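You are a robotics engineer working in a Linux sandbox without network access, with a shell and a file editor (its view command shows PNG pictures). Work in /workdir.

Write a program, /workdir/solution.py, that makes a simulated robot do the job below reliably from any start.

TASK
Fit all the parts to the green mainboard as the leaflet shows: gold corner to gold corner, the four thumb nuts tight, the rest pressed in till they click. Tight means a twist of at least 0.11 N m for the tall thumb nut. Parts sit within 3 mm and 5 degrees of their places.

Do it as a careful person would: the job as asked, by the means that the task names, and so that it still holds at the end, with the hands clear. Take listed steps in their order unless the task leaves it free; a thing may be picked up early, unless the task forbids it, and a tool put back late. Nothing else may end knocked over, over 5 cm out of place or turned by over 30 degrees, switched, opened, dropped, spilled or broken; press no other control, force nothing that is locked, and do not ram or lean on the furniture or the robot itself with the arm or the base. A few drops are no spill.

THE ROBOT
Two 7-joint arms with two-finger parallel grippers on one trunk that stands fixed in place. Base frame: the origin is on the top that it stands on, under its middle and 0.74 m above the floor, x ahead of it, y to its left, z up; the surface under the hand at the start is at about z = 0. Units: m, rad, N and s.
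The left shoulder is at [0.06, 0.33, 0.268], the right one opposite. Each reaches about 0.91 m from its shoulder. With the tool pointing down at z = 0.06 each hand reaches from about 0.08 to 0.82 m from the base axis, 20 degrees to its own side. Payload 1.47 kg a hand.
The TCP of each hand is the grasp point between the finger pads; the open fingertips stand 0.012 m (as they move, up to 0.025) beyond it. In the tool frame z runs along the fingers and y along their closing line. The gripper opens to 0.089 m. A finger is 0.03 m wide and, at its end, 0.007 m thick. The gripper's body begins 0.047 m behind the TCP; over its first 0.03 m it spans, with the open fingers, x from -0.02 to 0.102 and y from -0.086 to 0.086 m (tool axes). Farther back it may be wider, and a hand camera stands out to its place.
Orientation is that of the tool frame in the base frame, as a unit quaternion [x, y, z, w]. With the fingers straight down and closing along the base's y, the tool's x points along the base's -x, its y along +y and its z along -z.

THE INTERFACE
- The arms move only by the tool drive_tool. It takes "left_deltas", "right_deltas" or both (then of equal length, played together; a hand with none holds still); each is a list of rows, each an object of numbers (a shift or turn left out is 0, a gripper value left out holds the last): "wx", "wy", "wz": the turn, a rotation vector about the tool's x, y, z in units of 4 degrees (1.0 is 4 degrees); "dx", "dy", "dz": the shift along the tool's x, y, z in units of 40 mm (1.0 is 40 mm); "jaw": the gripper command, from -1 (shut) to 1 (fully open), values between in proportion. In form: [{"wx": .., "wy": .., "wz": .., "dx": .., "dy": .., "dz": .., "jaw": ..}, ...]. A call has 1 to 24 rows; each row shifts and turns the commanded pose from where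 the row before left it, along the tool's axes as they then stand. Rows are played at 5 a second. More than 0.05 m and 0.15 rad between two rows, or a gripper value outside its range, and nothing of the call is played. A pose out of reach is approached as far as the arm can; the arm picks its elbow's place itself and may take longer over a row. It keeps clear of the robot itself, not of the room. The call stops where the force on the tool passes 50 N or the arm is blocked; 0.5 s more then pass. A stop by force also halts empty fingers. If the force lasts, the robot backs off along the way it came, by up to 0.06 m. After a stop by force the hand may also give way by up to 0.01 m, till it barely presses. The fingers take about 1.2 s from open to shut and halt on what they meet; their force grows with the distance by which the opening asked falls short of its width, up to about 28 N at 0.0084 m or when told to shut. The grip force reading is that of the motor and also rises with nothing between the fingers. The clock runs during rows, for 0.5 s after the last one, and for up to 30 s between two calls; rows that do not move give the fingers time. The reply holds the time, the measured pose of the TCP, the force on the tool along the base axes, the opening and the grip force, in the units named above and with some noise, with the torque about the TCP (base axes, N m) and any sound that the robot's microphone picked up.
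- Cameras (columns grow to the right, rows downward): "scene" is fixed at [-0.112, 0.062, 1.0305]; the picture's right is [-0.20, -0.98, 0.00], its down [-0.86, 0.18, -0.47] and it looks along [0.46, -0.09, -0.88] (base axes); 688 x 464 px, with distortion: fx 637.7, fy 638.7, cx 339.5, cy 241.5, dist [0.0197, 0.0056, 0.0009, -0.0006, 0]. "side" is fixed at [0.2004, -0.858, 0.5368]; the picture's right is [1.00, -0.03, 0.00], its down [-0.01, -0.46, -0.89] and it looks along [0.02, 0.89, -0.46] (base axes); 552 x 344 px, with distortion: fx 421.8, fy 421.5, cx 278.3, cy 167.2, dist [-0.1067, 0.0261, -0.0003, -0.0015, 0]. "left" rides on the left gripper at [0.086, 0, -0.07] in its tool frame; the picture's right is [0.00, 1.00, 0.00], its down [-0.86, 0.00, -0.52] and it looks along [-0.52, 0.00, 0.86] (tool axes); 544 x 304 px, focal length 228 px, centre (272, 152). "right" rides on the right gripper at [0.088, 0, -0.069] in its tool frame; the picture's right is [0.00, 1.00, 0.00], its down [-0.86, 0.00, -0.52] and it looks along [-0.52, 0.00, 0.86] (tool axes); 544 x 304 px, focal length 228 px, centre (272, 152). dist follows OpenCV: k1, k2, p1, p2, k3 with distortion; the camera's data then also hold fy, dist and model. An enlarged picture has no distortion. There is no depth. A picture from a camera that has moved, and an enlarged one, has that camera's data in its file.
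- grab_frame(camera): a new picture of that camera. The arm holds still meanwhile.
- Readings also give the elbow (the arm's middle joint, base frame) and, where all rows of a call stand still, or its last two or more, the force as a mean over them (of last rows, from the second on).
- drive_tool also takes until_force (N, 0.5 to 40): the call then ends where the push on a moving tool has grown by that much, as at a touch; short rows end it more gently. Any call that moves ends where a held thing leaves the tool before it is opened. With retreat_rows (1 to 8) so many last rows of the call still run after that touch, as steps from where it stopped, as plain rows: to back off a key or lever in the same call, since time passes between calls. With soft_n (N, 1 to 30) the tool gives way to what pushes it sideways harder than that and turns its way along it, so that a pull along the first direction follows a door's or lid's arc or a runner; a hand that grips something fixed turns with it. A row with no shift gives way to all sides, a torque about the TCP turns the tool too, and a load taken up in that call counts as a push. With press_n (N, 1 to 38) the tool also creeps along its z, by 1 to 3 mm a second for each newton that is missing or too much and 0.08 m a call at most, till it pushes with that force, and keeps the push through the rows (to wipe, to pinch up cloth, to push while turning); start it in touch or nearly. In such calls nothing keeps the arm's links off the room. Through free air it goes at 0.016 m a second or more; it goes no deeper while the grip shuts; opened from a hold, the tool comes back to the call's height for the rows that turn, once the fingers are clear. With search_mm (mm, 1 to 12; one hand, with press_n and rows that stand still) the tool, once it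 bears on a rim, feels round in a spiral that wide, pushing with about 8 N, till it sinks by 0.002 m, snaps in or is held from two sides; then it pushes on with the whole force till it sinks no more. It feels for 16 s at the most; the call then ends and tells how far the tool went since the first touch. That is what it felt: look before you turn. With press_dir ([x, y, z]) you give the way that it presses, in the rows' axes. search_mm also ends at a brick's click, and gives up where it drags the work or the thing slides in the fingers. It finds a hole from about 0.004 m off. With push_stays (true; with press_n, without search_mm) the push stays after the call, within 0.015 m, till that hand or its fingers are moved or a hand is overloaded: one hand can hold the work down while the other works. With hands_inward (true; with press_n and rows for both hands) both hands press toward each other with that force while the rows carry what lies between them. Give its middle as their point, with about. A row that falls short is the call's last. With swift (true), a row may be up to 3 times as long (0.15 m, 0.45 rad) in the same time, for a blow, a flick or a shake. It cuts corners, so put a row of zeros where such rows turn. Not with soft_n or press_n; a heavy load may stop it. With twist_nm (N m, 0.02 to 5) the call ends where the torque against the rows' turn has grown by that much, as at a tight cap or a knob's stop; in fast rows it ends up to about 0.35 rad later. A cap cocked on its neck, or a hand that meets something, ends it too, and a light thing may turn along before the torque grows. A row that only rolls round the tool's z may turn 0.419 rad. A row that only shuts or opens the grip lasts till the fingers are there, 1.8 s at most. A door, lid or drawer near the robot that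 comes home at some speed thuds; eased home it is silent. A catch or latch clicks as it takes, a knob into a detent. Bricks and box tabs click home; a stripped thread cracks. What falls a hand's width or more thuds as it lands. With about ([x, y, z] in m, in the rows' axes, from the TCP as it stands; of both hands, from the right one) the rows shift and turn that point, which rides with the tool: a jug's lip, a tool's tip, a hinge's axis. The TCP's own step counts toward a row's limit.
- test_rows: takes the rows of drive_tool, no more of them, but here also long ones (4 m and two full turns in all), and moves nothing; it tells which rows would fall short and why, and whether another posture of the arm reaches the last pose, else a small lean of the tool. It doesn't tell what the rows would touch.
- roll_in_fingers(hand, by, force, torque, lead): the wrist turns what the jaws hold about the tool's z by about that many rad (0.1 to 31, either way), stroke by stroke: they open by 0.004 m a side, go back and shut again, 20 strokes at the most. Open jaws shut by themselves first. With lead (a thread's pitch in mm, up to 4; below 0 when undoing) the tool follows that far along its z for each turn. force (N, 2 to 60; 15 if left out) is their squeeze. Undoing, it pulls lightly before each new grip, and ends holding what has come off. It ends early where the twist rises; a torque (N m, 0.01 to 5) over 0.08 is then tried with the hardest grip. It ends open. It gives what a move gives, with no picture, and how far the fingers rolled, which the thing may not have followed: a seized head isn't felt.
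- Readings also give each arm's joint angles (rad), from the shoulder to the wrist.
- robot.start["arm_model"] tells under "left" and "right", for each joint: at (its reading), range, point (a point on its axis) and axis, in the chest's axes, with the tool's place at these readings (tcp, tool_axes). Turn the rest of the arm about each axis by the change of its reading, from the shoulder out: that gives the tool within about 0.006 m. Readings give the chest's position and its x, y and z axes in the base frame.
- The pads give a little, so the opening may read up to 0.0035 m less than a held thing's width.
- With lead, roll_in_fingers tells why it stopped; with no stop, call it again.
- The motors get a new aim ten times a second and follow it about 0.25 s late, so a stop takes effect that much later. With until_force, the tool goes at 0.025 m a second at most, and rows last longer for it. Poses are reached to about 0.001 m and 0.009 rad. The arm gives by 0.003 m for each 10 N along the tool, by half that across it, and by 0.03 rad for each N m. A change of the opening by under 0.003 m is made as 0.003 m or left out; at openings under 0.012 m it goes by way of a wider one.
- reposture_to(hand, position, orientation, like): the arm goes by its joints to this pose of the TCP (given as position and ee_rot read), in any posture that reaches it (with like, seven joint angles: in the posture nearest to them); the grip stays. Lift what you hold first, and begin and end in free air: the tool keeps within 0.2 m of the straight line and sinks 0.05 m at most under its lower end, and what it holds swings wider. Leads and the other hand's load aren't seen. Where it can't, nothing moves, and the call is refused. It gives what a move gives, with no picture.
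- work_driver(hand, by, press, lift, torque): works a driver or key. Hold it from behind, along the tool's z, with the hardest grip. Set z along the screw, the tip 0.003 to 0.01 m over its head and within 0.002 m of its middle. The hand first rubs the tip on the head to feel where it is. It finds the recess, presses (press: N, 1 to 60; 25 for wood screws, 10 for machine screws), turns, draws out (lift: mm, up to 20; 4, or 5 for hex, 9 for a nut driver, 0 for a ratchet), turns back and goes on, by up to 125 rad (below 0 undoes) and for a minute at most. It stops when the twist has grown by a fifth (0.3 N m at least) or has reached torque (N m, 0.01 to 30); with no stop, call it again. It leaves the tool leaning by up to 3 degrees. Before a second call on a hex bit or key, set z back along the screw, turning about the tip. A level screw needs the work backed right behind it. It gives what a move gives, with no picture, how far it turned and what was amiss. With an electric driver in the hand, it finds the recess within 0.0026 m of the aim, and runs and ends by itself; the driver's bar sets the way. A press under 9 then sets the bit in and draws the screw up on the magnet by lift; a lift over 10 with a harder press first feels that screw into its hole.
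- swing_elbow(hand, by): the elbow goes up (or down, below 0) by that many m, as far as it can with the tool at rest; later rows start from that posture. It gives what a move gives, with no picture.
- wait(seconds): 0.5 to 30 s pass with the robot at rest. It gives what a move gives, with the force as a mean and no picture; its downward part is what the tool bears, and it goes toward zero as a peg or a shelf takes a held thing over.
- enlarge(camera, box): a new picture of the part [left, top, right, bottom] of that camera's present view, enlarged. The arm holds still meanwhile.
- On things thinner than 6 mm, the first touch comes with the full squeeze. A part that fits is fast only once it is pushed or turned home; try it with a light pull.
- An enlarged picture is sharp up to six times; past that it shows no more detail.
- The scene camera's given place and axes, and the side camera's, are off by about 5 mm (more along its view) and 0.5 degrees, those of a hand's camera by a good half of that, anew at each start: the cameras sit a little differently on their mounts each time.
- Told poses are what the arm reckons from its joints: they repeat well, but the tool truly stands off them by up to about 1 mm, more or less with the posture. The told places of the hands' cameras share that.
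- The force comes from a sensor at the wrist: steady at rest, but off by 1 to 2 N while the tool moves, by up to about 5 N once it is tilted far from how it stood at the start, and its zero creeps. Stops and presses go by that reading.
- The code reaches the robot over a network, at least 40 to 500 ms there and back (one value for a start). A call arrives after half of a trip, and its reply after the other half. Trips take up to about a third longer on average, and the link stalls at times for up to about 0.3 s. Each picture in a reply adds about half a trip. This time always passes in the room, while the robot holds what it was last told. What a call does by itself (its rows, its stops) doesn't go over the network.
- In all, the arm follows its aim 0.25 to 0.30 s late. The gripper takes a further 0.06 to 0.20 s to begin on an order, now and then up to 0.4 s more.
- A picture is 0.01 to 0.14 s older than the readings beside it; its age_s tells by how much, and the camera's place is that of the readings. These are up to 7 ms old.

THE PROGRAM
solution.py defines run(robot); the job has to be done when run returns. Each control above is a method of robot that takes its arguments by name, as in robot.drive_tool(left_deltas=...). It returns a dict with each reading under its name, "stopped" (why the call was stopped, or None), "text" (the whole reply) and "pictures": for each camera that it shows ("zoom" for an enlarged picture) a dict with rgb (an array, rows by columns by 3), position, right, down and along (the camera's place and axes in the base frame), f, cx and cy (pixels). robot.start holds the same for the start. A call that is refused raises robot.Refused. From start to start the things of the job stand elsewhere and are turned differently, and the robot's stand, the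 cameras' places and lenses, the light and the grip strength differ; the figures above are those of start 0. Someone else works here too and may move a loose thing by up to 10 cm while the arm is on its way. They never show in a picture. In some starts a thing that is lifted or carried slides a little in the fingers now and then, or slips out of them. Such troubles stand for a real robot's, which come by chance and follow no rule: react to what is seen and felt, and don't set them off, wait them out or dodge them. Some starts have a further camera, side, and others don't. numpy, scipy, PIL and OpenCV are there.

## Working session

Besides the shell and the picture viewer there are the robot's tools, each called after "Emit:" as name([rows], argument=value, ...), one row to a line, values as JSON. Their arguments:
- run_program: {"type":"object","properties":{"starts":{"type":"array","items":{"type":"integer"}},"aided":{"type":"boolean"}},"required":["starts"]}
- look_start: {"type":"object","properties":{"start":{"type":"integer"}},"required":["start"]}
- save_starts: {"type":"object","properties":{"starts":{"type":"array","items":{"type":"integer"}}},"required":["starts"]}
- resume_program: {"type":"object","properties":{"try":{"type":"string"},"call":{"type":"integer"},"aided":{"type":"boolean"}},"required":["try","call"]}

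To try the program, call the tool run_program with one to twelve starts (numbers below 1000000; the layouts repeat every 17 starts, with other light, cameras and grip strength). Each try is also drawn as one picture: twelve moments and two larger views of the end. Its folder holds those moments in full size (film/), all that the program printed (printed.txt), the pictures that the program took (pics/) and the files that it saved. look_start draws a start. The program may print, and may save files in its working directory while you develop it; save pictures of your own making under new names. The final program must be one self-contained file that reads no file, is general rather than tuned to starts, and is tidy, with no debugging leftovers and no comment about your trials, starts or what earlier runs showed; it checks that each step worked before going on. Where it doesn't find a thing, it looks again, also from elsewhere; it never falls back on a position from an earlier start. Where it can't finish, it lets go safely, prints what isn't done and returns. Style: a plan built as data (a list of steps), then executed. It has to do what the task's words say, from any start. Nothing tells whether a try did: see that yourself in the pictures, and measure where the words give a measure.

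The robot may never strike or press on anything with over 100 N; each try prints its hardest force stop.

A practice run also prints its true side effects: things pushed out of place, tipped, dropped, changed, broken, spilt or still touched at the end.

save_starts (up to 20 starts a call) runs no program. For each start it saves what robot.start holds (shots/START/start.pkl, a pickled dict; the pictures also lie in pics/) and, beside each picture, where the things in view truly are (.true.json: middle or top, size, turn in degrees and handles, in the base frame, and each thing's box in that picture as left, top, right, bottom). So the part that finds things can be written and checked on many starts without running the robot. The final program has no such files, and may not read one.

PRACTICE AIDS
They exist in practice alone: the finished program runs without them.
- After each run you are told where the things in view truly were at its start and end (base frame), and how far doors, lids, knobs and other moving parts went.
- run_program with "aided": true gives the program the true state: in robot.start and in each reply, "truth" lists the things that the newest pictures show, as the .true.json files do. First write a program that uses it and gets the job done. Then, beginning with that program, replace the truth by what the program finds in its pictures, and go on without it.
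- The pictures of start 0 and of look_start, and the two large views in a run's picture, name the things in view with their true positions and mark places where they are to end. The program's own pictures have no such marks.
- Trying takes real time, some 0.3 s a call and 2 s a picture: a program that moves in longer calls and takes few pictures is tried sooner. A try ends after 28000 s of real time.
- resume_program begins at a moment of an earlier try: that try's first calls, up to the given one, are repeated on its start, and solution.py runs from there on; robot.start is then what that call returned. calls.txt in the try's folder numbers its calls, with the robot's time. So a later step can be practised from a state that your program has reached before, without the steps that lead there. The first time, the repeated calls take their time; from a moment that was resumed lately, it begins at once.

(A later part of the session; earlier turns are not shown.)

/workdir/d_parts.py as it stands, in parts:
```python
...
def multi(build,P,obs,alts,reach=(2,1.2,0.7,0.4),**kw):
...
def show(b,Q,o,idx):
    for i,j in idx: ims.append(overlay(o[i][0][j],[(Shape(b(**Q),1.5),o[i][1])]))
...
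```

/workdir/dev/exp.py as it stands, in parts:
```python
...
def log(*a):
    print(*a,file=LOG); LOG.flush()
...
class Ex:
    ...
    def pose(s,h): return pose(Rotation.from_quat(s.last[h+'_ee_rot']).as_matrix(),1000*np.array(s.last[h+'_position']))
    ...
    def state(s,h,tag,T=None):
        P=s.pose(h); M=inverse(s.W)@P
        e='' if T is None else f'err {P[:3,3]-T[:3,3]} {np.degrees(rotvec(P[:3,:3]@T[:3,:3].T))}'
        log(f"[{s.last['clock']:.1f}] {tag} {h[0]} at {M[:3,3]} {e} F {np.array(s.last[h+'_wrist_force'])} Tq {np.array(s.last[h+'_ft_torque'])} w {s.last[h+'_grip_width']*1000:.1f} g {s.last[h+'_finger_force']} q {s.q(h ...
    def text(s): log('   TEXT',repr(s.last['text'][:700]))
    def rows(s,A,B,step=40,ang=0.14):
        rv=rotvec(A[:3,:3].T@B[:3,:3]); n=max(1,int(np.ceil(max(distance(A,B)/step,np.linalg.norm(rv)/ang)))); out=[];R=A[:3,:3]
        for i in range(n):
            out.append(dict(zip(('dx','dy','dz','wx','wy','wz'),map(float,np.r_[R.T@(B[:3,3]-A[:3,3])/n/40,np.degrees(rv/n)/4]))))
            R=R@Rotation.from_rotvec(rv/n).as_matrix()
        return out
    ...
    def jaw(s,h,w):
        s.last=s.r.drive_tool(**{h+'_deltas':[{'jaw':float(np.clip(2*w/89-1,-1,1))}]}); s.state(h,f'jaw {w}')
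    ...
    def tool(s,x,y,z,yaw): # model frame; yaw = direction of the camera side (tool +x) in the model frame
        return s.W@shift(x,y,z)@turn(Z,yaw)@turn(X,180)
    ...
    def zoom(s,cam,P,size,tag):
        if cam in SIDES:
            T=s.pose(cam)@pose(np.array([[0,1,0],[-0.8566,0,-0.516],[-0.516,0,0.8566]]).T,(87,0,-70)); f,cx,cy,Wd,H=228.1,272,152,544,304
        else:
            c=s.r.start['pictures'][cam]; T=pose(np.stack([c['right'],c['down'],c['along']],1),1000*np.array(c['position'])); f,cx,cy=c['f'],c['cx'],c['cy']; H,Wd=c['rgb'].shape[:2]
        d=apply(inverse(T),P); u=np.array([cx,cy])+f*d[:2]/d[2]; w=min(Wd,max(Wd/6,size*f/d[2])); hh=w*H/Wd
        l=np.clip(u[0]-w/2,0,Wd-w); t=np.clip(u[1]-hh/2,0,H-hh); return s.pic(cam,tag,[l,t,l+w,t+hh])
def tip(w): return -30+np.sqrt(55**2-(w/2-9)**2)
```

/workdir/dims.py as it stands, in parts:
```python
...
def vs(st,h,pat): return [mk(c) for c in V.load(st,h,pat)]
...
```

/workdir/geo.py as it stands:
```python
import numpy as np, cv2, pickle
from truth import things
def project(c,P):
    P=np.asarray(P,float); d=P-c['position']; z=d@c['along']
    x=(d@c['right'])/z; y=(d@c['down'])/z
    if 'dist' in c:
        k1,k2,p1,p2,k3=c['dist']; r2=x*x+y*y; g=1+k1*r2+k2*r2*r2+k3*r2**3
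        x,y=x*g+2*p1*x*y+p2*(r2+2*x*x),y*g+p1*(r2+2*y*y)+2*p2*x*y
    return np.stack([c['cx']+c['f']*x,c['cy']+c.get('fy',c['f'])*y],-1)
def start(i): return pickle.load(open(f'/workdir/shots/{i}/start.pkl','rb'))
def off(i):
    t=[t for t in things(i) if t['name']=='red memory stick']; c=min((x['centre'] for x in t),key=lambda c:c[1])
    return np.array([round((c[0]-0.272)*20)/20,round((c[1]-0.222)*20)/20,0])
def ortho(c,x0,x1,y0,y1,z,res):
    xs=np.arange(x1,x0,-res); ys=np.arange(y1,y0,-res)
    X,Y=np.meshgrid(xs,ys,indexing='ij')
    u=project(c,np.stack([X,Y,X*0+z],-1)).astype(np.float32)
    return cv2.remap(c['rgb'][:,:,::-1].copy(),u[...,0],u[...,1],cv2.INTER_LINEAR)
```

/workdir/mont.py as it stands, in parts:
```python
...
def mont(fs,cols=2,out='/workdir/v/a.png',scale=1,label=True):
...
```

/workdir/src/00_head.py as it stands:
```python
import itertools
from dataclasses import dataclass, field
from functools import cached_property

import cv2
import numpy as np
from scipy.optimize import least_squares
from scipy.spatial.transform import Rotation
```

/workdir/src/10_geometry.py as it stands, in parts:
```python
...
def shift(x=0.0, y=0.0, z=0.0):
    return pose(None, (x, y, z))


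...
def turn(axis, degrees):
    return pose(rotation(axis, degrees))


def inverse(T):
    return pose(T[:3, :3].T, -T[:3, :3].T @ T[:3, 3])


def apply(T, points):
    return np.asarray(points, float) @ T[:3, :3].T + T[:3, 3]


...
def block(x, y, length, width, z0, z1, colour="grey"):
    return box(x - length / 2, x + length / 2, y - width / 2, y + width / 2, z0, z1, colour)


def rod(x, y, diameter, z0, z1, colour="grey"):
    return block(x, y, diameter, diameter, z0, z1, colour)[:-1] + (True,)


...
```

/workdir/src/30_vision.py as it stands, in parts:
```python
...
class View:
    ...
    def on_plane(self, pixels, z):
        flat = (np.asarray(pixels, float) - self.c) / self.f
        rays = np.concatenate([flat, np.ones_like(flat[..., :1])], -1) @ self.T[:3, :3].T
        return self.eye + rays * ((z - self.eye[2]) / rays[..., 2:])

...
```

View /workdir/v/a.png

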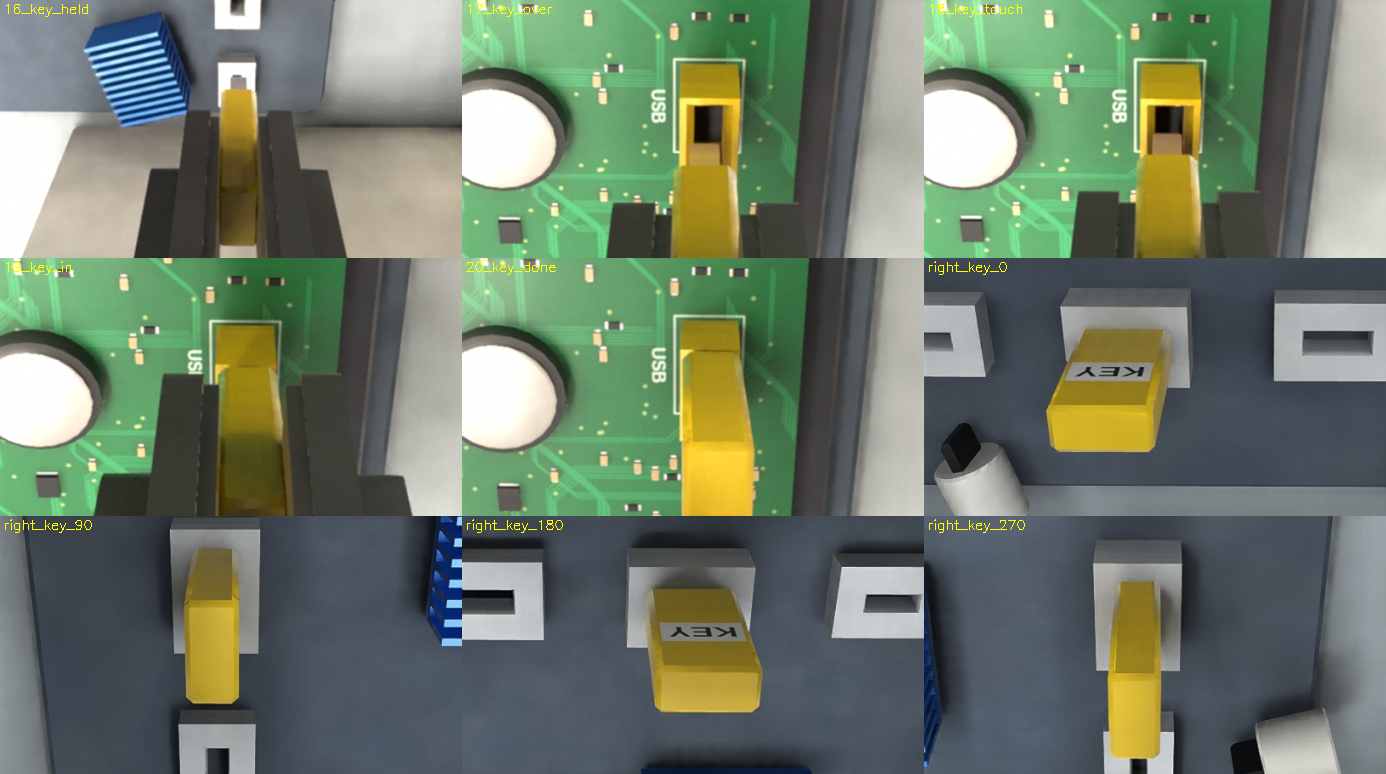

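```bash
cd /workdir
cat > d_key.py <<'E'
from d_parts import *
def key(l,w,h,z0): return [block(0,0,l,w,z0,h,'a')]
def hold(l,w,z,sl,sw): return [block(0,0,l,w,10,z,'a'),block(0,0,sl,sw,z-.05,z+.05,'k')]
vv=vs(1,'right','key*')
Q,o=multi(key,dict(l=17,w=9,h=46,z0=10),[[vv,shift(258,85,11),np.array([1,1,0,1,1,1])]],[dict(h=h,l=l,T=shift(x,0,0)) for h in (42,46) for l in (16,19) for x in (-2,0,2)]); show(key,Q,o,[(0,0),(0,1),(0,2),(0,3)])
def hold1(l,w,z): return [block(0,0,l,w,10,z,'a')]
Q,o=multi(hold1,dict(l=25,w=17,z=19),[[vv,shift(258,85,0),np.array([1,1,0,0,0,0])]],[dict(z=z,l=l) for z in (17,19,21) for l in (23,27)]); show(hold1,Q,o,[(0,0),(0,1)])
vv=vs(1,'right','mods*,hold*')
for x in (173.5,216,300):
  Q,o=multi(hold1,dict(l=25,w=17,z=19),[[vv,shift(x,85,0),np.array([1,1,0,0,0,0])]],[dict(z=z,l=l) for z in (17,19) for l in (22,26,30)])
ims+= [v.rgb[:,:,::-1] for v in vs(10,'right','beep*')]
mont(ims,3,scale=0.84)
for v in vs(10,'right','beep*'): print(v.name,v.eye,v.on_plane([272,152],15))
E
python3 d_key.py
```

```text
score 0.77 l=17.92 w=8.87 h=45.83 z0=11.50
    pose [261.81  84.88  11.  ] [ 0.05 -0.21 -1.59]
score 0.67 l=24.52 w=17.22 z=21.63
    pose [261.9   84.89   0.  ] [0. 0. 0.]
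score 0.58 l=29.01 w=15.91 z=18.61
    pose [173.7   84.63   0.  ] [0. 0. 0.]
score 0.82 l=26.10 w=17.03 z=18.84
    pose [218.73  84.77   0.  ] [0. 0. 0.]
score 0.73 l=23.02 w=15.82 z=18.31
    pose [303.83  85.     0.  ] [0. 0. 0.]
right_beep_0 [ 264.97 -153.08  210.57] [301.66  99.83  15.  ]
right_beep_180 [265.22  83.18 210.58] [303.45  65.81  15.  ]
right_beep_90 [382.68 -35.42 211.07] [292.96  90.8   15.  ]
```

View /workdir/v/a.png

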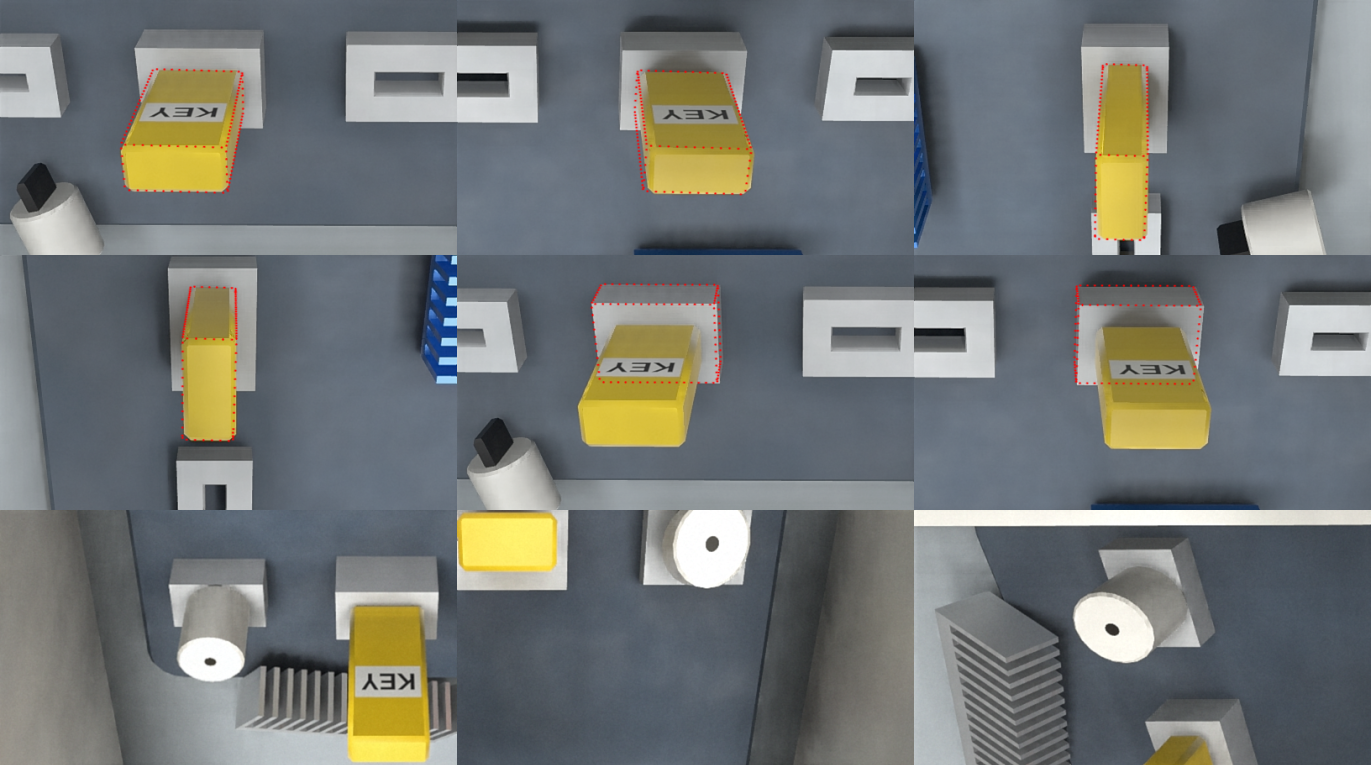

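```bash
cd /workdir; cat > d_beep.py <<'E'
from d_parts import *
def beep(d,z0,h,dh): return [rod(0,0,d,z0,h,'a'),rod(0,0,dh,h-.05,h+.05,'k')]
vv=vs(10,'right','beep*')
Q,o=multi(beep,dict(d=15,z0=8,h=24,dh=2.5),[[vv,shift(303.8,85,11),np.array([1,1,0,0,0,0])]],[dict(h=h,d=d) for h in (21,24,27,30) for d in (14,16)]); show(beep,Q,o,[(0,0),(0,1),(0,2)])
def beep2(d,h,pl,pw,ph): return [rod(0,0,d,ph,h,'a'),block(0,0,pl,pw,0,ph,'k')]
vv=vs(1,'right','key*,mods*')
ims+=[v.rgb[:,:,::-1] for v in vv[4:]]
mont(ims,3,scale=0.84)
E
python3 d_beep.py
cat > dev/exp2.py <<'E'
def short(s):
    keep=[l for l in s.last['text'].split('\n') if not l.startswith(('clock','left_','right_','chest'))]
    if keep: log('   TEXT',' | '.join(keep)[:900])
Ex.text=short
def origin(robot):
    c=min((t['centre'] for t in robot.start['truth'] if t['name']=='red memory stick'),key=lambda c:c[1])
    return np.array([320+round((c[0]-0.272)*20)*50,60+round((c[1]-0.222)*20)*50,0])
def go(s,h,T,step=30,still=0,tag='go',**kw):
    if not hasattr(s,'cmd'): s.cmd={}
    A=s.cmd.get(h,s.pose(h)); rows=s.rows(A,T,step)+[{}]*still
    s.last=s.r.drive_tool(**{h+'_deltas':rows},**kw); s.state(h,tag,T); s.text()
    s.cmd[h]=T if not (s.last['stopped'] or 'press_n' in kw) else s.pose(h)
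Ex.go=go
_repo=Ex.repo
def repo(s,h,T,q=None):
    if not hasattr(s,'cmd'): s.cmd={}
    ok=_repo(s,h,T,q)
    if ok: s.cmd[h]=T
    return ok
Ex.repo=repo
def call(s,h,tag,n=5,**kw):
    try: s.last=s.r.drive_tool(**{h+'_deltas':[{}]*n},**kw)
    except s.r.Refused as x: log('REFUSED',kw,x); return
    s.state(h,f'{tag} {kw}'); s.text()
Ex.call=call
def truth(s,name,P):
    r=s.r.grab_frame(camera='scene')
    for t in r['truth']:
        if name in t['name'] and np.hypot(*(1000*np.array(t['centre'])-apply(s.W,(*P,0)))[:2])<15: log('   TRUTH',apply(inverse(s.W),1000*np.array(t['centre'])),t)
Ex.truth=truth
E
cat > dev/e2.py <<'E'
def plug(e,h,name,src,dst,top,w,yaw,zs,zd,mode,depth=14,open_=None,off=(0,0)):
    log('=====',name,mode,off)
    open_=open_ or w+14
    g=top-depth+tip(w)
    e.jaw(h,open_)
    if not e.repo(h,e.tool(*src,zs+g+70,yaw)): return
    e.go(h,e.tool(*src,zs+g,yaw),step=10,still=2)
    e.jaw(h,0)
    e.go(h,e.tool(*src,zs+g+70,yaw),step=12,still=1)
    if not e.repo(h,e.tool(*dst,zd+g+60,yaw)): return
    dst=np.add(dst,off)
    e.go(h,e.tool(*dst,zd+g+12,yaw),step=12,still=2)
    log('  seated tcp z',zd+g)
    e.go(h,e.tool(*dst,zd+g-4,yaw),step=2,until_force=3,tag='touch')
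    if mode=='soft':
        for f in (6,12,18,24): e.call(h,'press',6,press_n=f,soft_n=1.5)
    if mode=='search':
        e.call(h,'press',6,press_n=22,search_mm=3)
    if mode=='plain':
        for f in (6,9,12,15,18,21,24): e.call(h,'press',5,press_n=f)
    if mode=='light':
        e.call(h,'press',5,press_n=5)
    if mode=='until':
        e.go(h,e.pose(h)@shift(0,0,24),step=1.5,until_force=22,tag='push')
    e.jaw(h,open_); e.text()
    P=e.pose(h); e.go(h,e.cmd[h]@shift(0,0,-35),still=2); log('  commanded was deeper by',(inverse(P)@e.pose(h))[:3,3]+[0,0,35])
    e.jaw(h,0)
    e.repo(h,e.tool(*(dst-off),zd+top+25+15,yaw))
    log('  seated top tcp z',zd+top+tip(0))
    e.go(h,e.tool(*(dst-off),zd+top+25-3,yaw),step=2,until_force=3,tag='toptouch')
    for f in (10,20,32): e.call(h,'toppress',5,press_n=f)
    e.go(h,e.cmd[h]@shift(0,0,-60),still=2)
    e.repo(h,e.tool(*dst,140,yaw))
    if mode=='light' or off!=(0,0): e.zoom(h,apply(e.W,(*dst,35)),80,name+'_done')
def run(robot):
    e=Ex(robot,origin(robot)); k=tuple(e.W[:2,3]); log(k)
    mode={(320,60):'soft',(320,110):'search',(320,10):'plain',(270,60):'light',(320,-40):'until'}[k]
    e.repo('right',pose(None,(300,-350,250))@turn(X,180))
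    plug(e,'left','stick',(-161.6,-48.5),(-33,-38),32,6.6,90,12,29,mode,depth=12,open_=18)
    plug(e,'left','stick',(-189.6,-48.5),(-57,-38),32,6.6,90,12,29,mode,depth=12,open_=18,off=(2.5,0) if mode=='search' else (0,0))
    e.repo('left',pose(None,(300,420,250))@turn(X,180))
    plug(e,'right','boot',(173.7,84.7),(-100,56),39,9,180,11,29,mode,off=(2,2) if mode=='search' else (0,0))
    plug(e,'right','key',(261.8,84.9),(5,94),46,9,180,11,29,mode)
E
cat src/00_head.py src/10_geometry.py src/20_arm.py dev/exp.py dev/exp2.py dev/e2.py > solution.py; python3 -c "
from geo import *
for i in range(17): print(i,off(i)*1000+[320,60,0])"
```

```text
score 0.86 d=15.79 z0=6.58 h=21.72 dh=2.74
    pose [303.26  84.9   11.  ] [0. 0. 0.]
0 [320.  10.   0.]
1 [320. 110.   0.]
2 [270.  60.   0.]
3 [270.  60.   0.]
4 [320. 110.   0.]
5 [270.  60.   0.]
6 [270.  60.   0.]
7 [320. 110.   0.]
8 [320.  10.   0.]
9 [270.  60.   0.]
10 [320. -40.   0.]
11 [320. 110.   0.]
12 [270.  60.   0.]
13 [320. 110.   0.]
14 [320.  60.   0.]
15 [320. 110.   0.]
16 [320.  10.   0.]
```

View /workdir/v/a.png

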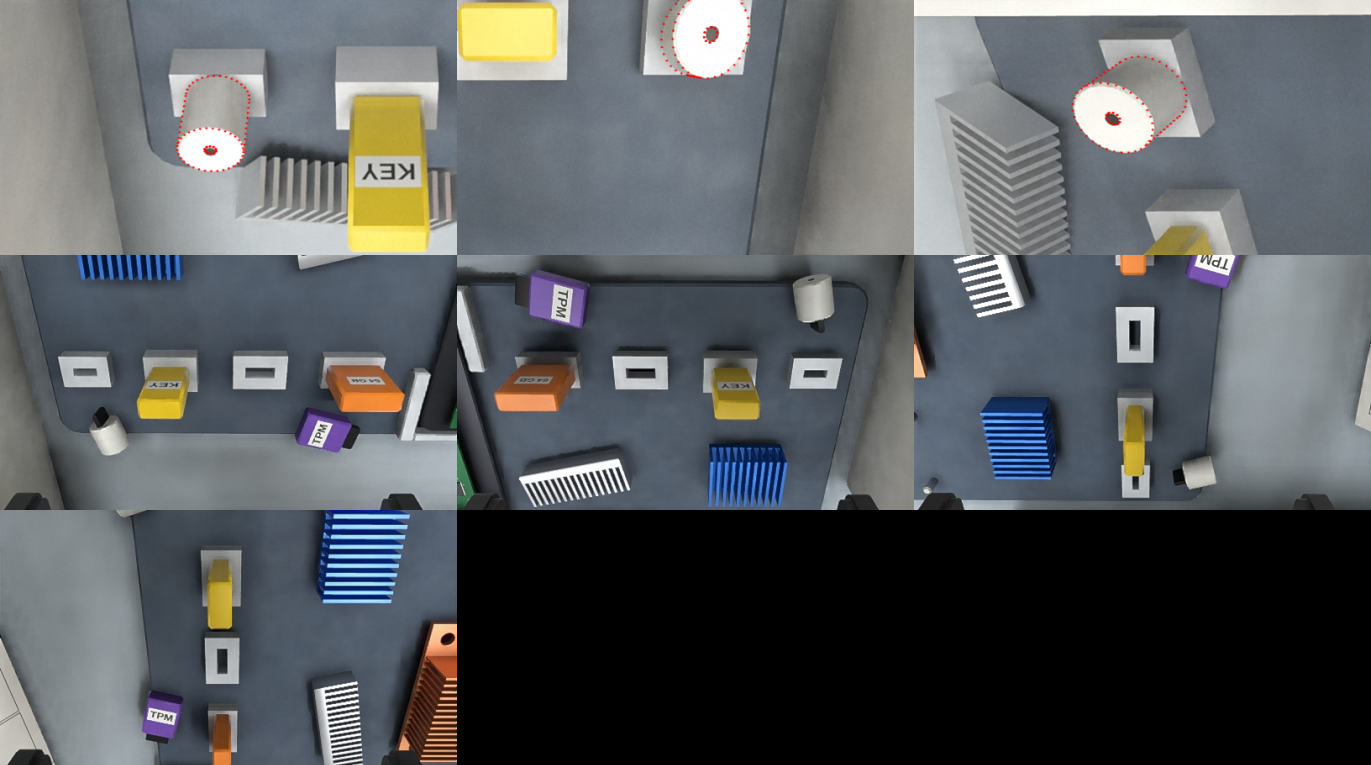

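Emit:
run_program(starts=[14,1,16,3,10], aided=true)

```text
start 14: the program ran to its end; ended at 195 s after 90 calls; force stops 0; side effects: none; picture: runs/009_start14/film.png
truly, at the start (base frame, m): copper heat sink middle [0.265, -0.138, 0.027], turned -90.0 degrees; new processor middle [0.24, 0.349, 0.024], turned -90.0 degrees; tall thumb nut middle [0.166, -0.087, 0.009], turned -168.0 degrees; tall thumb nut middle [0.188, -0.18, 0.014], turned -144.0 degrees; tall thumb nut middle [0.175, -0.14, 0.01], turned -157.0 degrees; tall thumb nut middle [0.161, -0.271, 0.009], turned 123.0 degrees; red memory stick middle [0.272, 0.222, 0.028], turned -90.0 degrees; red memory stick middle [0.272, 0.25, 0.028], turned -90.0 degrees; red memory stick middle [0.272, 0.278, 0.028], turned -90.0 degrees; red memory stick middle [0.272, 0.306, 0.028], turned -90.0 degrees; graphics card middle [0.451, 0.377, 0.02], turned -51.0 degrees; network card middle [0.421, 0.286, 0.042], turned -90.0 degrees; narrow heat sink middle [0.351, -0.111, 0.016], turned 27.0 degrees; blue heat sink middle [0.365, -0.235, 0.02], turned 105.0 degrees; boot module middle [0.405, -0.114, 0.031], turned -90.0 degrees; security module middle [0.352, -0.162, 0.015], turned -107.0 degrees
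truly, at the end (base frame, m): copper heat sink middle [0.265, -0.138, 0.027], turned -90.0 degrees; new processor middle [0.24, 0.349, 0.024], turned -90.0 degrees; tall thumb nut middle [0.166, -0.087, 0.009], turned -168.0 degrees; tall thumb nut middle [0.188, -0.18, 0.014], turned -137.0 degrees; tall thumb nut middle [0.175, -0.14, 0.01], turned -157.0 degrees; tall thumb nut middle [0.161, -0.271, 0.009], turned 123.0 degrees; red memory stick middle [0.282, 0.092, 0.045], turned -90.0 degrees; red memory stick middle [0.282, 0.116, 0.045], turned -90.0 degrees; red memory stick middle [0.272, 0.278, 0.028], turned -90.0 degrees; red memory stick middle [0.272, 0.306, 0.028], turned -90.0 degrees; graphics card middle [0.453, 0.378, 0.019], turned -51.0 degrees; network card middle [0.421, 0.286, 0.042], turned -90.0 degrees; narrow heat sink middle [0.351, -0.111, 0.016], turned 27.0 degrees; blue heat sink middle [0.365, -0.235, 0.02], turned 105.0 degrees; boot module middle [0.377, 0.159, 0.048], turned -90.0 degrees; security module middle [0.352, -0.162, 0.015], turned -107.0 degrees

start 1: the program ran to its end; ended at 183 s after 80 calls; force stops 0; side effects: none; picture: runs/009_start1/film.png
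truly, at the start (base frame, m): copper heat sink middle [0.265, -0.088, 0.027], turned -90.0 degrees; new processor middle [0.24, 0.399, 0.024], turned -90.0 degrees; tall thumb nut middle [0.167, -0.025, 0.009], turned -179.0 degrees; tall thumb nut middle [0.147, -0.152, 0.01], turned -8.0 degrees; tall thumb nut middle [0.153, -0.199, 0.009], turned 102.0 degrees; tall thumb nut middle [0.181, -0.095, 0.009], turned 68.0 degrees; red memory stick middle [0.272, 0.272, 0.028], turned -90.0 degrees; red memory stick middle [0.272, 0.3, 0.028], turned -90.0 degrees; red memory stick middle [0.272, 0.328, 0.028], turned -90.0 degrees; red memory stick middle [0.272, 0.356, 0.028], turned -90.0 degrees; graphics card middle [0.373, 0.34, 0.047], turned -90.0 degrees; network card middle [0.435, 0.412, 0.02], turned 112.0 degrees; narrow heat sink middle [0.34, -0.069, 0.016], turned -77.0 degrees; blue heat sink middle [0.345, -0.164, 0.02], turned -90.0 degrees; boot module middle [0.405, -0.064, 0.031], turned -90.0 degrees; security module middle [0.44, -0.07, 0.015], turned -14.0 degrees
truly, at the end (base frame, m): copper heat sink middle [0.265, -0.088, 0.027], turned -90.0 degrees; new processor middle [0.24, 0.399, 0.024], turned -90.0 degrees; tall thumb nut middle [0.167, -0.025, 0.009], turned -179.0 degrees; tall thumb nut middle [0.147, -0.152, 0.01], turned -8.0 degrees; tall thumb nut middle [0.153, -0.199, 0.009], turned 102.0 degrees; tall thumb nut middle [0.181, -0.095, 0.009], turned 68.0 degrees; red memory stick middle [0.272, 0.272, 0.028], turned -90.0 degrees; red memory stick middle [0.282, 0.166, 0.045], turned -90.0 degrees; red memory stick middle [0.272, 0.328, 0.028], turned -90.0 degrees; red memory stick middle [0.272, 0.356, 0.028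], turned -90.0 degrees; graphics card middle [0.374, 0.34, 0.047], turned -90.0 degrees; network card middle [0.435, 0.412, 0.02], turned 112.0 degrees; narrow heat sink middle [0.34, -0.069, 0.016], turned -77.0 degrees; blue heat sink middle [0.345, -0.164, 0.02], turned -90.0 degrees; boot module middle [0.399, 0.207, 0.036], turned -90.0 degrees; security module middle [0.44, -0.07, 0.015], turned -14.0 degrees

start 16: the program ran to its end; ended at 185 s after 102 calls; force stops 0; side effects: none; picture: runs/009_start16/film.png
truly, at the start (base frame, m): copper heat sink middle [0.265, -0.188, 0.027], turned -90.0 degrees; new processor middle [0.24, 0.299, 0.024], turned -90.0 degrees; tall thumb nut middle [0.143, -0.135, 0.009], turned -108.0 degrees; tall thumb nut middle [0.146, -0.18, 0.009], turned -152.0 degrees; tall thumb nut middle [0.157, -0.24, 0.009], turned -45.0 degrees; tall thumb nut middle [0.199, -0.174, 0.02], turned 115.0 degrees; red memory stick middle [0.272, 0.172, 0.028], turned -90.0 degrees; red memory stick middle [0.272, 0.2, 0.028], turned -90.0 degrees; red memory stick middle [0.272, 0.228, 0.028], turned -90.0 degrees; red memory stick middle [0.272, 0.256, 0.028], turned -90.0 degrees; graphics card middle [0.373, 0.24, 0.047], turned -90.0 degrees; network card middle [0.421, 0.236, 0.042], turned -90.0 degrees; narrow heat sink middle [0.351, -0.225, 0.016], turned 127.0 degrees; blue heat sink middle [0.451, -0.167, 0.018], turned -67.0 degrees; boot module middle [0.405, -0.164, 0.031], turned -90.0 degrees; security module middle [0.428, -0.295, 0.015], turned 174.0 degrees
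truly, at the end (base frame, m): copper heat sink middle [0.265, -0.188, 0.027], turned -90.0 degrees; new processor middle [0.24, 0.299, 0.024], turned -90.0 degrees; tall thumb nut middle [0.143, -0.135, 0.009], turned -108.0 degrees; tall thumb nut middle [0.146, -0.18, 0.009], turned -152.0 degrees; tall thumb nut middle [0.157, -0.24, 0.009], turned -45.0 degrees; tall thumb nut middle [0.199, -0.174, 0.02], turned 115.0 degrees; red memory stick middle [0.283, 0.042, 0.045], turned -90.0 degrees; red memory stick middle [0.283, 0.066, 0.045], turned -90.0 degrees; red memory stick middle [0.272, 0.228, 0.028], turned -90.0 degrees; red memory stick middle [0.272, 0.256, 0.028], turned -90.0 degrees; graphics card middle [0.374, 0.24, 0.047], turned -90.0 degrees; network card middle [0.421, 0.236, 0.042], turned -90.0 degrees; narrow heat sink middle [0.351, -0.225, 0.016], turned 127.0 degrees; blue heat sink middle [0.452, -0.167, 0.017], turned -68.0 degrees; boot module middle [0.379, 0.109, 0.049], turned -90.0 degrees; security module middle [0.428, -0.295, 0.015], turned 174.0 degrees

start 3: the program ran to its end; ended at 152 s after 82 calls; force stops 0; side effects: none; picture: runs/009_start3/film.png
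truly, at the start (base frame, m): copper heat sink middle [0.209, -0.158, 0.027], turned 89.0 degrees; new processor middle [0.19, 0.349, 0.024], turned -90.0 degrees; tall thumb nut middle [0.102, 0.01, 0.009], turned -118.0 degrees; tall thumb nut middle [0.121, -0.111, 0.009], turned -116.0 degrees; tall thumb nut middle [0.118, -0.074, 0.01], turned -128.0 degrees; tall thumb nut middle [0.234, -0.28, 0.013], turned -107.0 degrees; red memory stick middle [0.222, 0.222, 0.028], turned -90.0 degrees; red memory stick middle [0.222, 0.25, 0.028], turned -90.0 degrees; red memory stick middle [0.222, 0.278, 0.028], turned -90.0 degrees; red memory stick middle [0.222, 0.306, 0.028], turned -90.0 degrees; graphics card middle [0.323, 0.29, 0.047], turned -90.0 degrees; network card middle [0.371, 0.286, 0.042], turned -90.0 degrees; narrow heat sink middle [0.295, -0.134, 0.021], turned -90.0 degrees; blue heat sink middle [0.293, -0.23, 0.02], turned -115.0 degrees; boot module middle [0.355, -0.114, 0.031], turned -90.0 degrees; security module middle [0.322, -0.162, 0.015], turned 104.0 degrees
truly, at the end (base frame, m): copper heat sink middle [0.21, -0.158, 0.027], turned 89.0 degrees; new processor middle [0.19, 0.349, 0.024], turned -90.0 degrees; tall thumb nut middle [0.102, 0.01, 0.009], turned -118.0 degrees; tall thumb nut middle [0.121, -0.111, 0.009], turned -116.0 degrees; tall thumb nut middle [0.118, -0.074, 0.01], turned -128.0 degrees; tall thumb nut middle [0.232, -0.28, 0.013], turned -167.0 degrees; red memory stick middle [0.232, 0.092, 0.045], turned -90.0 degrees; red memory stick middle [0.232, 0.116, 0.045], turned -90.0 degrees; red memory stick middle [0.222, 0.278, 0.028], turned -90.0 degrees; red memory stick middle [0.222, 0.306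, 0.028], turned -90.0 degrees; graphics card middle [0.324, 0.29, 0.047], turned -90.0 degrees; network card middle [0.371, 0.286, 0.042], turned -90.0 degrees; narrow heat sink middle [0.295, -0.134, 0.021], turned -90.0 degrees; blue heat sink middle [0.293, -0.23, 0.02], turned -115.0 degrees; boot module middle [0.327, 0.159, 0.048], turned -90.0 degrees; security module middle [0.322, -0.162, 0.015], turned 104.0 degrees

start 10: the program ran to its end; ended at 143 s after 78 calls; force stops 0; side effects: none; picture: runs/009_start10/film.png
truly, at the start (base frame, m): copper heat sink middle [0.265, -0.238, 0.027], turned -90.0 degrees; new processor middle [0.24, 0.249, 0.024], turned -90.0 degrees; tall thumb nut middle [0.167, -0.282, 0.009], turned 4.0 degrees; tall thumb nut middle [0.238, -0.321, 0.02], turned 117.0 degrees; tall thumb nut middle [0.285, -0.306, 0.031], turned -90.0 degrees; tall thumb nut middle [0.159, -0.341, 0.009], turned 168.0 degrees; red memory stick middle [0.272, 0.122, 0.028], turned -90.0 degrees; red memory stick middle [0.272, 0.15, 0.028], turned -90.0 degrees; red memory stick middle [0.272, 0.178, 0.028], turned -90.0 degrees; red memory stick middle [0.272, 0.206, 0.028], turned -90.0 degrees; graphics card middle [0.373, 0.19, 0.047], turned -90.0 degrees; network card middle [0.48, 0.187, 0.01], turned -114.0 degrees; narrow heat sink middle [0.451, -0.312, 0.014], turned -110.0 degrees; blue heat sink middle [0.347, -0.235, 0.02], turned -55.0 degrees; boot module middle [0.405, -0.214, 0.031], turned -90.0 degrees; security module middle [0.452, -0.205, 0.012], turned 91.0 degrees
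truly, at the end (base frame, m): copper heat sink middle [0.265, -0.238, 0.027], turned -90.0 degrees; new processor middle [0.24, 0.249, 0.024], turned -90.0 degrees; tall thumb nut middle [0.167, -0.282, 0.009], turned 4.0 degrees; tall thumb nut middle [0.238, -0.321, 0.02], turned 117.0 degrees; tall thumb nut middle [0.285, -0.306, 0.031], turned -90.0 degrees; tall thumb nut middle [0.159, -0.341, 0.009], turned 168.0 degrees; red memory stick middle [0.282, -0.008, 0.045], turned -90.0 degrees; red memory stick middle [0.282, 0.016, 0.045], turned -90.0 degrees; red memory stick middle [0.272, 0.178, 0.028], turned -90.0 degrees; red memory stick middle [0.272, 0.206, 0.028], turned -90.0 degrees; graphics card middle [0.374, 0.19, 0.047], turned -90.0 degrees; network card middle [0.48, 0.187, 0.01], turned -114.0 degrees; narrow heat sink middle [0.451, -0.312, 0.014], turned -110.0 degrees; blue heat sink middle [0.347, -0.235, 0.02], turned -55.0 degrees; boot module middle [0.378, 0.059, 0.048], turned -90.0 degrees; security module middle [0.453, -0.205, 0.012], turned 90.0 degrees
```

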